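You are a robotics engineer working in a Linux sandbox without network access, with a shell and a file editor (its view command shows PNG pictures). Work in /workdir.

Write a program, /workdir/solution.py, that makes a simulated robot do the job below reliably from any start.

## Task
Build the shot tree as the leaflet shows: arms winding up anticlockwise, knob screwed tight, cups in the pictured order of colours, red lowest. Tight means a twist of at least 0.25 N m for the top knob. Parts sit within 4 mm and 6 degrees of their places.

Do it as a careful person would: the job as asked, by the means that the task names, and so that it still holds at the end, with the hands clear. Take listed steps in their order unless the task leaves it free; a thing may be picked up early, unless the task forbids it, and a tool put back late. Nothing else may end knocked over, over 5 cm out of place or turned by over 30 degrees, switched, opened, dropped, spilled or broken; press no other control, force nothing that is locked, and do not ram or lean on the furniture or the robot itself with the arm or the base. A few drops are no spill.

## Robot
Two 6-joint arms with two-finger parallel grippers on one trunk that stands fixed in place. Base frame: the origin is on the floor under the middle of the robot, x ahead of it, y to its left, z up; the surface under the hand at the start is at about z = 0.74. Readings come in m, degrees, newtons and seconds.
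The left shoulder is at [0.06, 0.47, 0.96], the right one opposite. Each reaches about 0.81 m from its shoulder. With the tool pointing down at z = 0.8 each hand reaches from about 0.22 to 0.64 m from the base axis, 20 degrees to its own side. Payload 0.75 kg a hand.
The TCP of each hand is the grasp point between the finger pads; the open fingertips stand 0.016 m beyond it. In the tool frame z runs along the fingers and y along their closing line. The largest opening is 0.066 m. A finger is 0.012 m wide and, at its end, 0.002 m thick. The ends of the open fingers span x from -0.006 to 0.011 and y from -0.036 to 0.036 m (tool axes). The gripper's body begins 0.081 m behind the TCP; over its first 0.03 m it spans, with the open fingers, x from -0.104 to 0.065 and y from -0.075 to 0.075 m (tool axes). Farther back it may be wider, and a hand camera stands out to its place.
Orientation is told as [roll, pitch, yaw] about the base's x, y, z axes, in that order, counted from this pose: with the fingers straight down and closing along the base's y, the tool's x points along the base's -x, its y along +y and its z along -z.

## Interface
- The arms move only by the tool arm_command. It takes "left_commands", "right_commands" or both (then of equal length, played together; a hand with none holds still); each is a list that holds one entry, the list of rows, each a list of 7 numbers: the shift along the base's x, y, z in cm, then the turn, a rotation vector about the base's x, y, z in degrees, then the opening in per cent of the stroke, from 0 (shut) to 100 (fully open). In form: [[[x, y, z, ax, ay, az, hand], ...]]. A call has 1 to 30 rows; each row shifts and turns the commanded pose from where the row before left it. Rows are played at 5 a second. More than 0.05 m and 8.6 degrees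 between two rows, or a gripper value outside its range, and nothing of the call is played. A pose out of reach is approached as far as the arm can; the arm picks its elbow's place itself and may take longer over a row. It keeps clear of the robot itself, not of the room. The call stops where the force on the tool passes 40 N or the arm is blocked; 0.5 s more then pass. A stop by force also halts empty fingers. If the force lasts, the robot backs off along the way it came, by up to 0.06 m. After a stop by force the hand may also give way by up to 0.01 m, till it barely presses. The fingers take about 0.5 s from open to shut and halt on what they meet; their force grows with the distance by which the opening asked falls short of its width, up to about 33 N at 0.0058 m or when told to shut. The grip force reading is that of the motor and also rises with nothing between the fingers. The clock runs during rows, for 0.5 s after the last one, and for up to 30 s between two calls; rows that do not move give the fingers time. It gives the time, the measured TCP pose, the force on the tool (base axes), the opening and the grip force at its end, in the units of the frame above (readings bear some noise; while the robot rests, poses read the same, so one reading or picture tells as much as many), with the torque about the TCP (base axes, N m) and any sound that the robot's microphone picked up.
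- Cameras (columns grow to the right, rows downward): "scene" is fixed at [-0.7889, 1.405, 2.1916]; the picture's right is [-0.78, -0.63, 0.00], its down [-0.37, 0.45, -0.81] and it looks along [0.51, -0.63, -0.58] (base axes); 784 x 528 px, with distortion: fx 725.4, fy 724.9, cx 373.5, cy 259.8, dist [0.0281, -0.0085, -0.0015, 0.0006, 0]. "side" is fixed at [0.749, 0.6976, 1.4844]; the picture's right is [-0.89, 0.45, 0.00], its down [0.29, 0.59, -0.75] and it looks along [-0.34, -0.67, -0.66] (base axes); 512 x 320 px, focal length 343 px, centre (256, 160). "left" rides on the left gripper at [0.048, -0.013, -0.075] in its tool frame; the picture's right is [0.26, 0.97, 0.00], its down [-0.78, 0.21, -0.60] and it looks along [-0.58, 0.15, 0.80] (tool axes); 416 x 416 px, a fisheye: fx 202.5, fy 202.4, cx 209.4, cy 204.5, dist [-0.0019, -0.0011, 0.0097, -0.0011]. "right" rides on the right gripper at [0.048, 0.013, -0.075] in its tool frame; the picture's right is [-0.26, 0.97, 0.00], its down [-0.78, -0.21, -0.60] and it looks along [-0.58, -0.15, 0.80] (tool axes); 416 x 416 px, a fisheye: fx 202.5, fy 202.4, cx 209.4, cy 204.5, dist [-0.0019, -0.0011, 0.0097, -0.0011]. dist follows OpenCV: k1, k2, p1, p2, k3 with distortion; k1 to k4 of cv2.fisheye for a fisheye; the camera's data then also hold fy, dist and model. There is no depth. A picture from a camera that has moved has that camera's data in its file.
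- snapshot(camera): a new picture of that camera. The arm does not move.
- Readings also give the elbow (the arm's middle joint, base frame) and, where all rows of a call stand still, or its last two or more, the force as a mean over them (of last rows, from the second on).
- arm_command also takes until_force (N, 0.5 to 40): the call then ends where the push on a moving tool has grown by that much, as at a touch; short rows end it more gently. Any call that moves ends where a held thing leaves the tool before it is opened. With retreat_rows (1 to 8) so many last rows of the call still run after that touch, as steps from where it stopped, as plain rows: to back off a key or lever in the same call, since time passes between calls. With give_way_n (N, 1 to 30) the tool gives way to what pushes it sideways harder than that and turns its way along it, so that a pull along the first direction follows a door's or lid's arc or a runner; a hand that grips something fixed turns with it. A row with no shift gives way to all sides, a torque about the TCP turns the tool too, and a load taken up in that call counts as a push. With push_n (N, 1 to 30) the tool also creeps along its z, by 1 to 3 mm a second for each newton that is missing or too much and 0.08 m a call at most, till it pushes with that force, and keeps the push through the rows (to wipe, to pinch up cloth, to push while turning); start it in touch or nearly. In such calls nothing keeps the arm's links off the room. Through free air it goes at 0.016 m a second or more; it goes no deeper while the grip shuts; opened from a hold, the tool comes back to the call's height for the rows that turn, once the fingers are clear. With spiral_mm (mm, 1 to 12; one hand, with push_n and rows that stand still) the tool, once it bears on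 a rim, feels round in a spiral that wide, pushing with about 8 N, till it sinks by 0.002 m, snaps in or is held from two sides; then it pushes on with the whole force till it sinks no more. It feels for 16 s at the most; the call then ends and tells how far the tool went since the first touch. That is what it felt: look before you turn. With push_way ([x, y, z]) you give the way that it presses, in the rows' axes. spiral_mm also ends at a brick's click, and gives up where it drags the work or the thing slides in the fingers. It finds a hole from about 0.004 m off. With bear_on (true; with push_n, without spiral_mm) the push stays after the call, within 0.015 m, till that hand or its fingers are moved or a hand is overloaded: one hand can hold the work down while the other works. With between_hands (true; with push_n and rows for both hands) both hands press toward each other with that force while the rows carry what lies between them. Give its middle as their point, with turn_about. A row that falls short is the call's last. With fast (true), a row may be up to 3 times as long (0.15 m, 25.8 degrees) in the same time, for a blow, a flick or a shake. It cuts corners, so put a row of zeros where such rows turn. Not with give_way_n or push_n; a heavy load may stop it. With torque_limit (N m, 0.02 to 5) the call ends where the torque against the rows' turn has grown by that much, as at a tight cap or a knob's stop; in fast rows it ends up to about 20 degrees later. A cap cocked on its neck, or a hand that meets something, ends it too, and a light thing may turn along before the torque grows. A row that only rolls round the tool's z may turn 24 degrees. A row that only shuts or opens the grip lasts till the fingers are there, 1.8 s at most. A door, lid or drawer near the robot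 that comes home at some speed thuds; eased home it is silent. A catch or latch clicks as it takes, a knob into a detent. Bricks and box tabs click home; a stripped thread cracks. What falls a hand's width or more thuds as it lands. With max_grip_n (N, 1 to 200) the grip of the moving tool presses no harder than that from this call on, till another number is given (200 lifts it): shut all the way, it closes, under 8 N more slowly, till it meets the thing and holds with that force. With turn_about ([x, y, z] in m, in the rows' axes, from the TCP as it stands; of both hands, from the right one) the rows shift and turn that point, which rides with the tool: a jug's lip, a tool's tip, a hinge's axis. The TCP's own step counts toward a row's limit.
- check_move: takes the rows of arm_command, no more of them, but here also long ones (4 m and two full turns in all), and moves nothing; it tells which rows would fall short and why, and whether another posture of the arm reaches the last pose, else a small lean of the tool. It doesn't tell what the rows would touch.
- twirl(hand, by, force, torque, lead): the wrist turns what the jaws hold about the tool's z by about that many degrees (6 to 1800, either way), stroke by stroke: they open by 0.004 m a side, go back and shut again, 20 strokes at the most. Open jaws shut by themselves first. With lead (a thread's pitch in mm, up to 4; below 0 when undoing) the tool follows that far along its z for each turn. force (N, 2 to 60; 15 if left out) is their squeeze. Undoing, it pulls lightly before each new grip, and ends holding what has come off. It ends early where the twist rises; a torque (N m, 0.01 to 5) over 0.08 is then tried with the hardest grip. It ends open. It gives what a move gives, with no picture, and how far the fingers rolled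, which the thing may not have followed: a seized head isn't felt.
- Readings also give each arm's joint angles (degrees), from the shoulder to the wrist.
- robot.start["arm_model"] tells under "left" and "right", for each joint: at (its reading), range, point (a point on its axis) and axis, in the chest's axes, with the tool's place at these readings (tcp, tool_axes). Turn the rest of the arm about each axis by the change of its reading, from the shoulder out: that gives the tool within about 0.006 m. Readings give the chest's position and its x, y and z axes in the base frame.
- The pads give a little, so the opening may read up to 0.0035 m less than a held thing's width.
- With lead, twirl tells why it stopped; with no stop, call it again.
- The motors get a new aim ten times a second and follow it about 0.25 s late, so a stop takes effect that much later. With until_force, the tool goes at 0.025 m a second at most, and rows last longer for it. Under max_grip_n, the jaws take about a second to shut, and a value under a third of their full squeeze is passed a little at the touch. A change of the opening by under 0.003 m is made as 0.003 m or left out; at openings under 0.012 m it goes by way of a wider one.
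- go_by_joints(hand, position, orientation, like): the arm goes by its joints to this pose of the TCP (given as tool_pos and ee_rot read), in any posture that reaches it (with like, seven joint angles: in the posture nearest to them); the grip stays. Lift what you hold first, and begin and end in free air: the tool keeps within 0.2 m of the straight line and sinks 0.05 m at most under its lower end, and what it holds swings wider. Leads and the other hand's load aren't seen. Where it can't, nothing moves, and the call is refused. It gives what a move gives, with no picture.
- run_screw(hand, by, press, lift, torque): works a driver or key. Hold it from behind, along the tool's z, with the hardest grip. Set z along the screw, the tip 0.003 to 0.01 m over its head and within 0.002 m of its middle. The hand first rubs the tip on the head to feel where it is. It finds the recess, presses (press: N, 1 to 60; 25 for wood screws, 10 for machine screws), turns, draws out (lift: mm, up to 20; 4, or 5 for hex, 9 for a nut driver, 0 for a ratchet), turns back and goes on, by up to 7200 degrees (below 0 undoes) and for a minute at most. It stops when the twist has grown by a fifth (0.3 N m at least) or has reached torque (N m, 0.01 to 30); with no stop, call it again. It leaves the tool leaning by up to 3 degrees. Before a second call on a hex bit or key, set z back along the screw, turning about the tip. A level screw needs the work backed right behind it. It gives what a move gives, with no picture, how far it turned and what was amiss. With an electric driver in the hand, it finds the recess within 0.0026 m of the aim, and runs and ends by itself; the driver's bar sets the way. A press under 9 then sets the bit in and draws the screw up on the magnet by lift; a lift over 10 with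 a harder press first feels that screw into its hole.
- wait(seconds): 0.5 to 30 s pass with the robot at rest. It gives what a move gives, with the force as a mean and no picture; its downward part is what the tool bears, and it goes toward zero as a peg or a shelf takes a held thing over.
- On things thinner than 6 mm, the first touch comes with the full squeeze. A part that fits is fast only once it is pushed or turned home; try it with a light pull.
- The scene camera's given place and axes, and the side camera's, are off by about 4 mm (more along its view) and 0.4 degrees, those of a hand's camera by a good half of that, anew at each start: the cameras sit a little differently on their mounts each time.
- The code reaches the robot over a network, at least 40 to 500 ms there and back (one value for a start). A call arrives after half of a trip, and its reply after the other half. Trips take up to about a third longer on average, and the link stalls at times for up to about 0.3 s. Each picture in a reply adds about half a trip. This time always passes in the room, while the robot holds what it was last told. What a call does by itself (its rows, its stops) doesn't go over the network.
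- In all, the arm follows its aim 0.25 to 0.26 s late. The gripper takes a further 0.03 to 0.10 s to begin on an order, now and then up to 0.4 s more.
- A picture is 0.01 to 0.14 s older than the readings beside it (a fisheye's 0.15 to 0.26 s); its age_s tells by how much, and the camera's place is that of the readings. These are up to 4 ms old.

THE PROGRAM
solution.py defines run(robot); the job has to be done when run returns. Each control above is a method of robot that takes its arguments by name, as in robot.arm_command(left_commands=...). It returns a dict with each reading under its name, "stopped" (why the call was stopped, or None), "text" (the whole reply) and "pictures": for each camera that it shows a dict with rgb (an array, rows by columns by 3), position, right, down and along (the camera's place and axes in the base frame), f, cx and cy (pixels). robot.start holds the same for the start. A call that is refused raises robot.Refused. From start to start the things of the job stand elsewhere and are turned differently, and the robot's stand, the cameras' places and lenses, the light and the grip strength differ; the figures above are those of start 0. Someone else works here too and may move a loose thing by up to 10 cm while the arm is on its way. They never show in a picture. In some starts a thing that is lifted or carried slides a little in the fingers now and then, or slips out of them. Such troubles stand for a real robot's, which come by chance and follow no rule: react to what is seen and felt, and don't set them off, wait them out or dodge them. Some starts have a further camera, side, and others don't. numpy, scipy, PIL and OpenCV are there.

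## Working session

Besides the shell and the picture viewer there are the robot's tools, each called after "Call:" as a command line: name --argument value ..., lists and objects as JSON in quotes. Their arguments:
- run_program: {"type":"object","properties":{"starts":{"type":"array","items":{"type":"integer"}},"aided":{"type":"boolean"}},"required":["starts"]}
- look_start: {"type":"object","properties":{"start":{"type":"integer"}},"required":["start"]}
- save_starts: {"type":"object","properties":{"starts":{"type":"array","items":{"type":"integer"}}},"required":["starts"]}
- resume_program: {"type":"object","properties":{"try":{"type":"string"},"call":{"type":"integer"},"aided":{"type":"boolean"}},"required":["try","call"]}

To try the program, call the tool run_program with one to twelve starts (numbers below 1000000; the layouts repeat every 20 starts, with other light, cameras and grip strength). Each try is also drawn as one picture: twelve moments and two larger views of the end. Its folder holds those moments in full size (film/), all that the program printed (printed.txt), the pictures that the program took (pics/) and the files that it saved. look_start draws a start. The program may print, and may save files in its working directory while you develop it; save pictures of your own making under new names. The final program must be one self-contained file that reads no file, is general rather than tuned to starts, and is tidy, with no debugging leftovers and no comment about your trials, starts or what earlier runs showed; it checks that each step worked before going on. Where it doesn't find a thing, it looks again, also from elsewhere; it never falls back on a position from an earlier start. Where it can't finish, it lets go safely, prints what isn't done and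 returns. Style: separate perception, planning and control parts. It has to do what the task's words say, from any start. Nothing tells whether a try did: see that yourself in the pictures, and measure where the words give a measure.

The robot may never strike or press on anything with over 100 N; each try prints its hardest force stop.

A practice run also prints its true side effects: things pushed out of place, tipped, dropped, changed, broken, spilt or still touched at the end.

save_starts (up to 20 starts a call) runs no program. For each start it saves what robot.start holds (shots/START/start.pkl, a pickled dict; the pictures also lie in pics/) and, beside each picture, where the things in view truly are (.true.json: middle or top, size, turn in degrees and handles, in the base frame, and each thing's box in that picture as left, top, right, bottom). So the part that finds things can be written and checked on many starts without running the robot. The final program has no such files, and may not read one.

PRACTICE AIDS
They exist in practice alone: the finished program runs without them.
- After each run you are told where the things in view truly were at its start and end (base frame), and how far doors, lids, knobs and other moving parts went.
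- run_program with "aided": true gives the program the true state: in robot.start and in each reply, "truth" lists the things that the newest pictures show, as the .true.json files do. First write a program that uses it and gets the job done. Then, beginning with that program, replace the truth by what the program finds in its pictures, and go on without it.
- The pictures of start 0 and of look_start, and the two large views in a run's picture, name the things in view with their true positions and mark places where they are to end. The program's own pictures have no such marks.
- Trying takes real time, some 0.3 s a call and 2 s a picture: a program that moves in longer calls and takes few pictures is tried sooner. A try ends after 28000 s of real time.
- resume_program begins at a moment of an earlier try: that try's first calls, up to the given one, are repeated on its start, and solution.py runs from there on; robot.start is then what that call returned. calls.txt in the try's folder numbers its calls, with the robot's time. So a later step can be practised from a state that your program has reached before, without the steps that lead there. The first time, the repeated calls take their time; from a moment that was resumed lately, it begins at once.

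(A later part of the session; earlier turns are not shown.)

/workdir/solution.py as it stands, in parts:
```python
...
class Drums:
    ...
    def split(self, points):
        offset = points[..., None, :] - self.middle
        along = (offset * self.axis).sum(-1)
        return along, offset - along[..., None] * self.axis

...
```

View /workdir/runs/058_start1602/film.png

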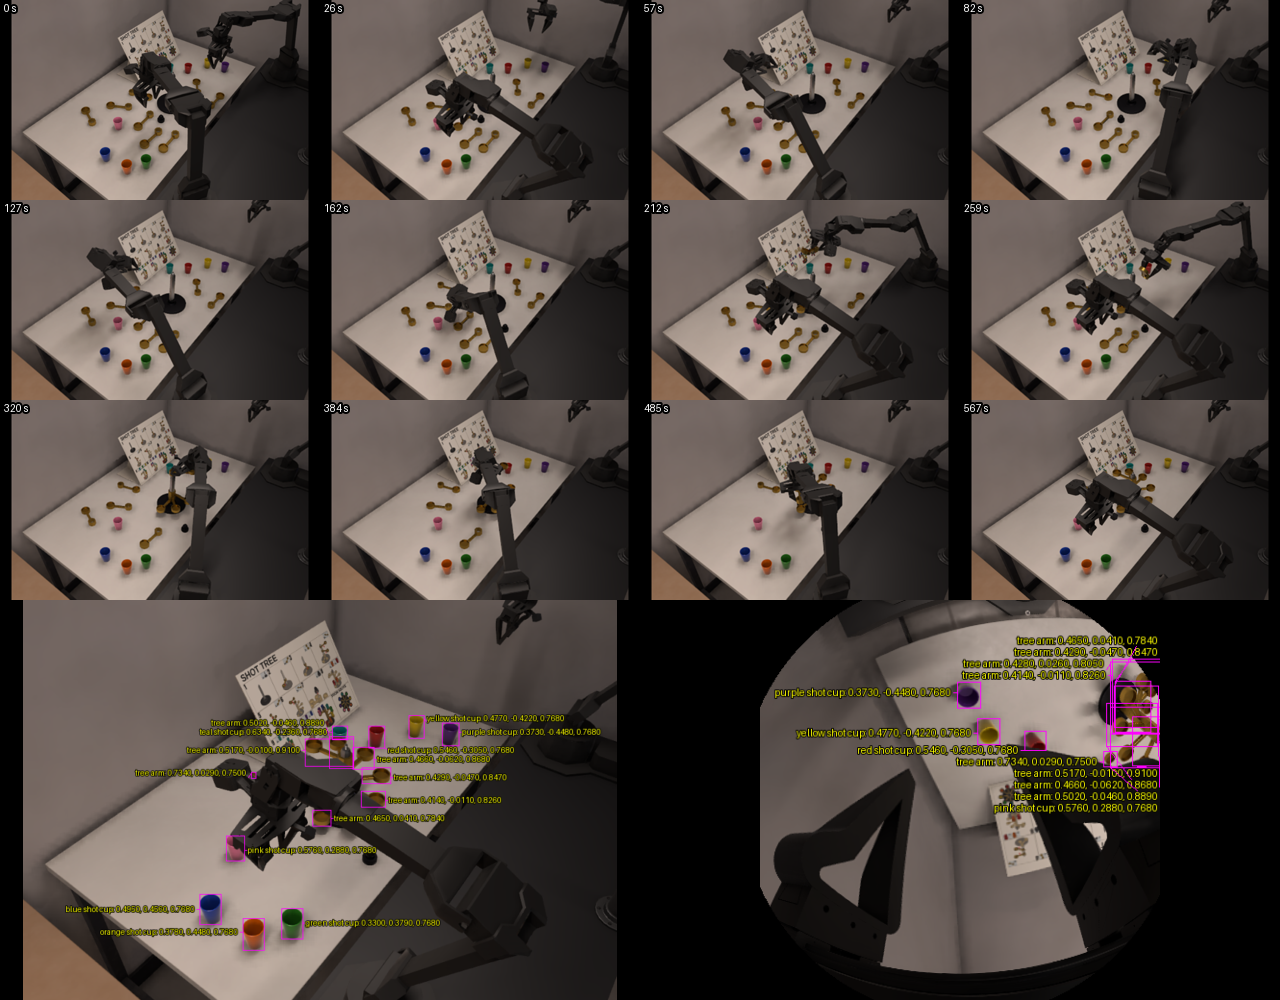

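View /workdir/ends_058.png

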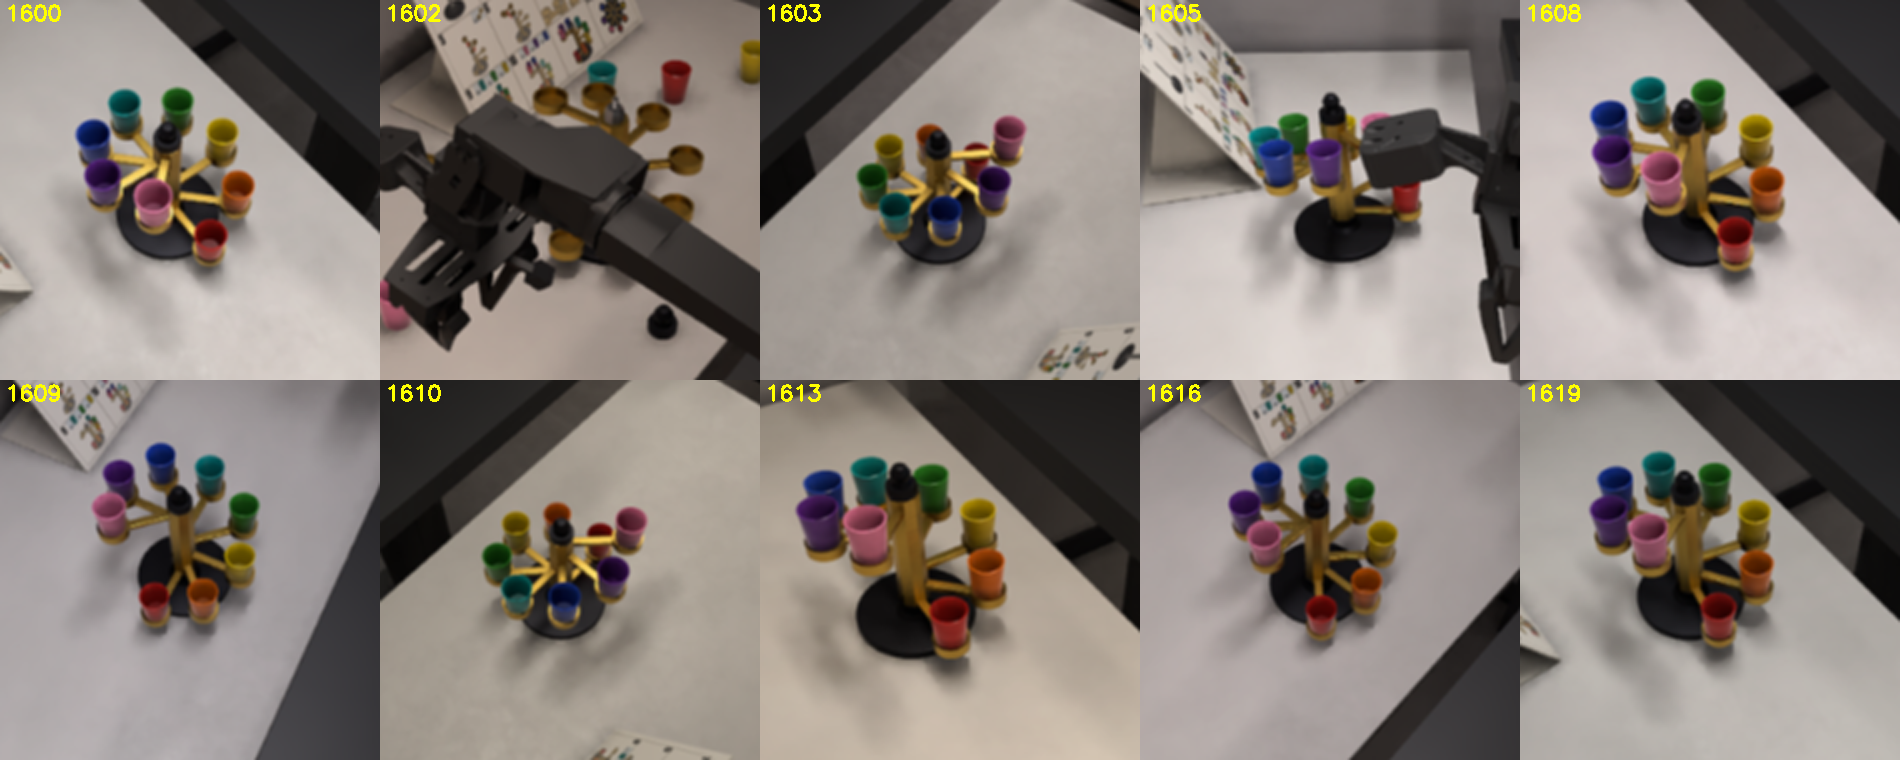

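```bash
cd /workdir && cat > tol058.py <<'E'
import numpy as np
# per level: arm x,y,z,yaw ; cup x,y,z
R={1600:"""466 42 784 89 468 89 806;430 27 805 134 397 61 827;414 -9 826 179 367 -9 848;428 -45 847 -137 393 -78 869;464 -61 868 -92 462 -109 890;500 -48 889 -48 532 -81 911;517 -12 910 -3 563 -13 932;503 25 931 42 539 57 953""",
1603:"""467 41 784 89 469 86 806;429 26 805 135 396 58 827;414 -10 826 180 368 -9 848;429 -47 847 -136 396 -79 869;465 -62 868 -91 465 -109 890;501 -49 889 -47 532 -83 911;517 -13 910 -2 565 -15 932;504 24 931 42 539 55 953""",
1605:"""414 -61 784 -180 368 -61 806;429 -97 805 -135 397 -130 827;466 -112 826 -90 467 -159 848;502 -97 847 -45 535 -129 869;517 -61 868 -1 564 -60 890;503 -25 889 44 537 6 911;467 -9 910 89 468 38 932;430 -24 931 134 399 11 953""",
1608:"""466 41 784 89 467 88 806;429 26 805 134 397 59 827;414 -9 826 179 368 -7 848;428 -46 847 -136 394 -79 869;464 -62 868 -91 465 -108 890;501 -48 889 -47 533 -82 911;517 -12 910 -2 565 -13 932;503 25 931 43 538 55 953""",
1609:"""415 -8 784 90 414 37 806;379 -24 805 135 347 9 827;364 -59 826 180 319 -59 848;379 -96 847 -136 345 -130 869;415 -111 868 -91 415 -157 890;451 -97 889 -47 484 -131 911;467 -61 910 -2 514 -62 932;453 -24 931 43 487 7 953""",
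1610:"""466 41 784 90 467 87 806;429 26 805 135 396 60 827;414 -10 826 180 368 -8 848;429 -47 847 -135 397 -80 869;465 -62 868 -91 466 -108 890;501 -48 889 -46 533 -81 911;517 -12 910 -2 564 -13 932;503 25 931 43 538 56 953""",
1613:"""465 41 784 90 465 88 806;429 26 805 135 397 58 827;414 -10 826 180 368 -9 848;428 -46 847 -136 395 -80 869;464 -62 868 -91 465 -108 890;501 -48 889 -47 533 -82 911;517 -12 910 -2 564 -13 932;502 26 931 43 537 56 953""",
1616:"""429 -73 784 135 394 -40 806;414 -110 805 -180 368 -110 827;429 -146 826 -135 396 -179 848;465 -161 847 -91 465 -207 869;501 -147 868 -46 535 -180 890;517 -111 889 -2 564 -112 911;503 -74 910 43 538 -42 932;467 -58 931 88 470 -12 953""",
1619:"""467 50 784 81 475 96 806;429 40 805 126 403 77 827;408 7 826 171 363 15 848;417 -31 847 -144 379 -58 869;450 -52 868 -100 442 -98 890;488 -44 889 -56 515 -82 911;510 -11 910 -11 556 -18 932;502 28 931 34 541 54 953"""}
for s,t in R.items():
    a=np.array([r.split() for r in t.split(';')],float); y=np.radians(a[:,3]); d=np.c_[np.cos(y),np.sin(y)]
    ring=a[:,:2]-51.5*d; off=(a[:,3]-a[0,3]-45*np.arange(8)+180)%360-180
    print(s,'post',ring.mean(0).round(),'ring off %.1f mm'%np.linalg.norm(ring-ring.mean(0),axis=1).max(),'arm yaw off %d deg'%abs(off).max(),'cup off dish %.1f mm'%np.linalg.norm(a[:,4:6]-ring-98*d,axis=1).max(),'z ok',(a[:,6]==806+21*np.arange(8)).all())
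E
python3 tol058.py; cmp solution.py old/final_058.py && cmp solution.py runs/058_start1600/solution.py && echo same; sed -n 1,8p solution.py; grep -n "^TIGHT\|^LEAST_SLIP\|^SLIPPING_TURN\|^MOST_BASE_TURN" solution.py
```

```text
1600 post [465. -10.] ring off 0.8 mm arm yaw off 2 deg cup off dish 1.8 mm z ok True
1603 post [466. -11.] ring off 0.8 mm arm yaw off 2 deg cup off dish 1.9 mm z ok True
1605 post [466. -61.] ring off 0.6 mm arm yaw off 1 deg cup off dish 2.0 mm z ok True
1608 post [465. -10.] ring off 0.8 mm arm yaw off 1 deg cup off dish 2.0 mm z ok True
1609 post [416. -60.] ring off 0.9 mm arm yaw off 2 deg cup off dish 1.8 mm z ok True
1610 post [466. -10.] ring off 0.6 mm arm yaw off 2 deg cup off dish 2.1 mm z ok True
1613 post [465. -10.] ring off 1.4 mm arm yaw off 2 deg cup off dish 2.0 mm z ok True
1616 post [ 465. -110.] ring off 0.5 mm arm yaw off 2 deg cup off dish 2.1 mm z ok True
1619 post [459.  -1.] ring off 0.6 mm arm yaw off 2 deg cup off dish 1.9 mm z ok True
same
"""Builds the shot tree: eight arms up the post, the knob screwed tight, eight cups on the dishes.

Perception calibrates both robot arms against the things on the table and keeps a map of these things.
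Planning picks grasps, places to hand things over and free paths on that map.
Control turns joint paths into rows for the robot. The job strings the steps together and checks each.
Lengths are in metres, angles in radians, poses 4 x 4 matrices; z = 0 is the table top.
"""
import itertools
1941:TIGHT = 0.55  # N m as read, which leaves room for the joints' friction over the 0.25 N m that are asked for
1943:LEAST_SLIP, SLIPPING_TURN = 0.32, 0.75 * TURN
1944:MOST_BASE_TURN = 17 * DEG  # a base that walks along with the knob takes no more twist, and is not to turn further
```

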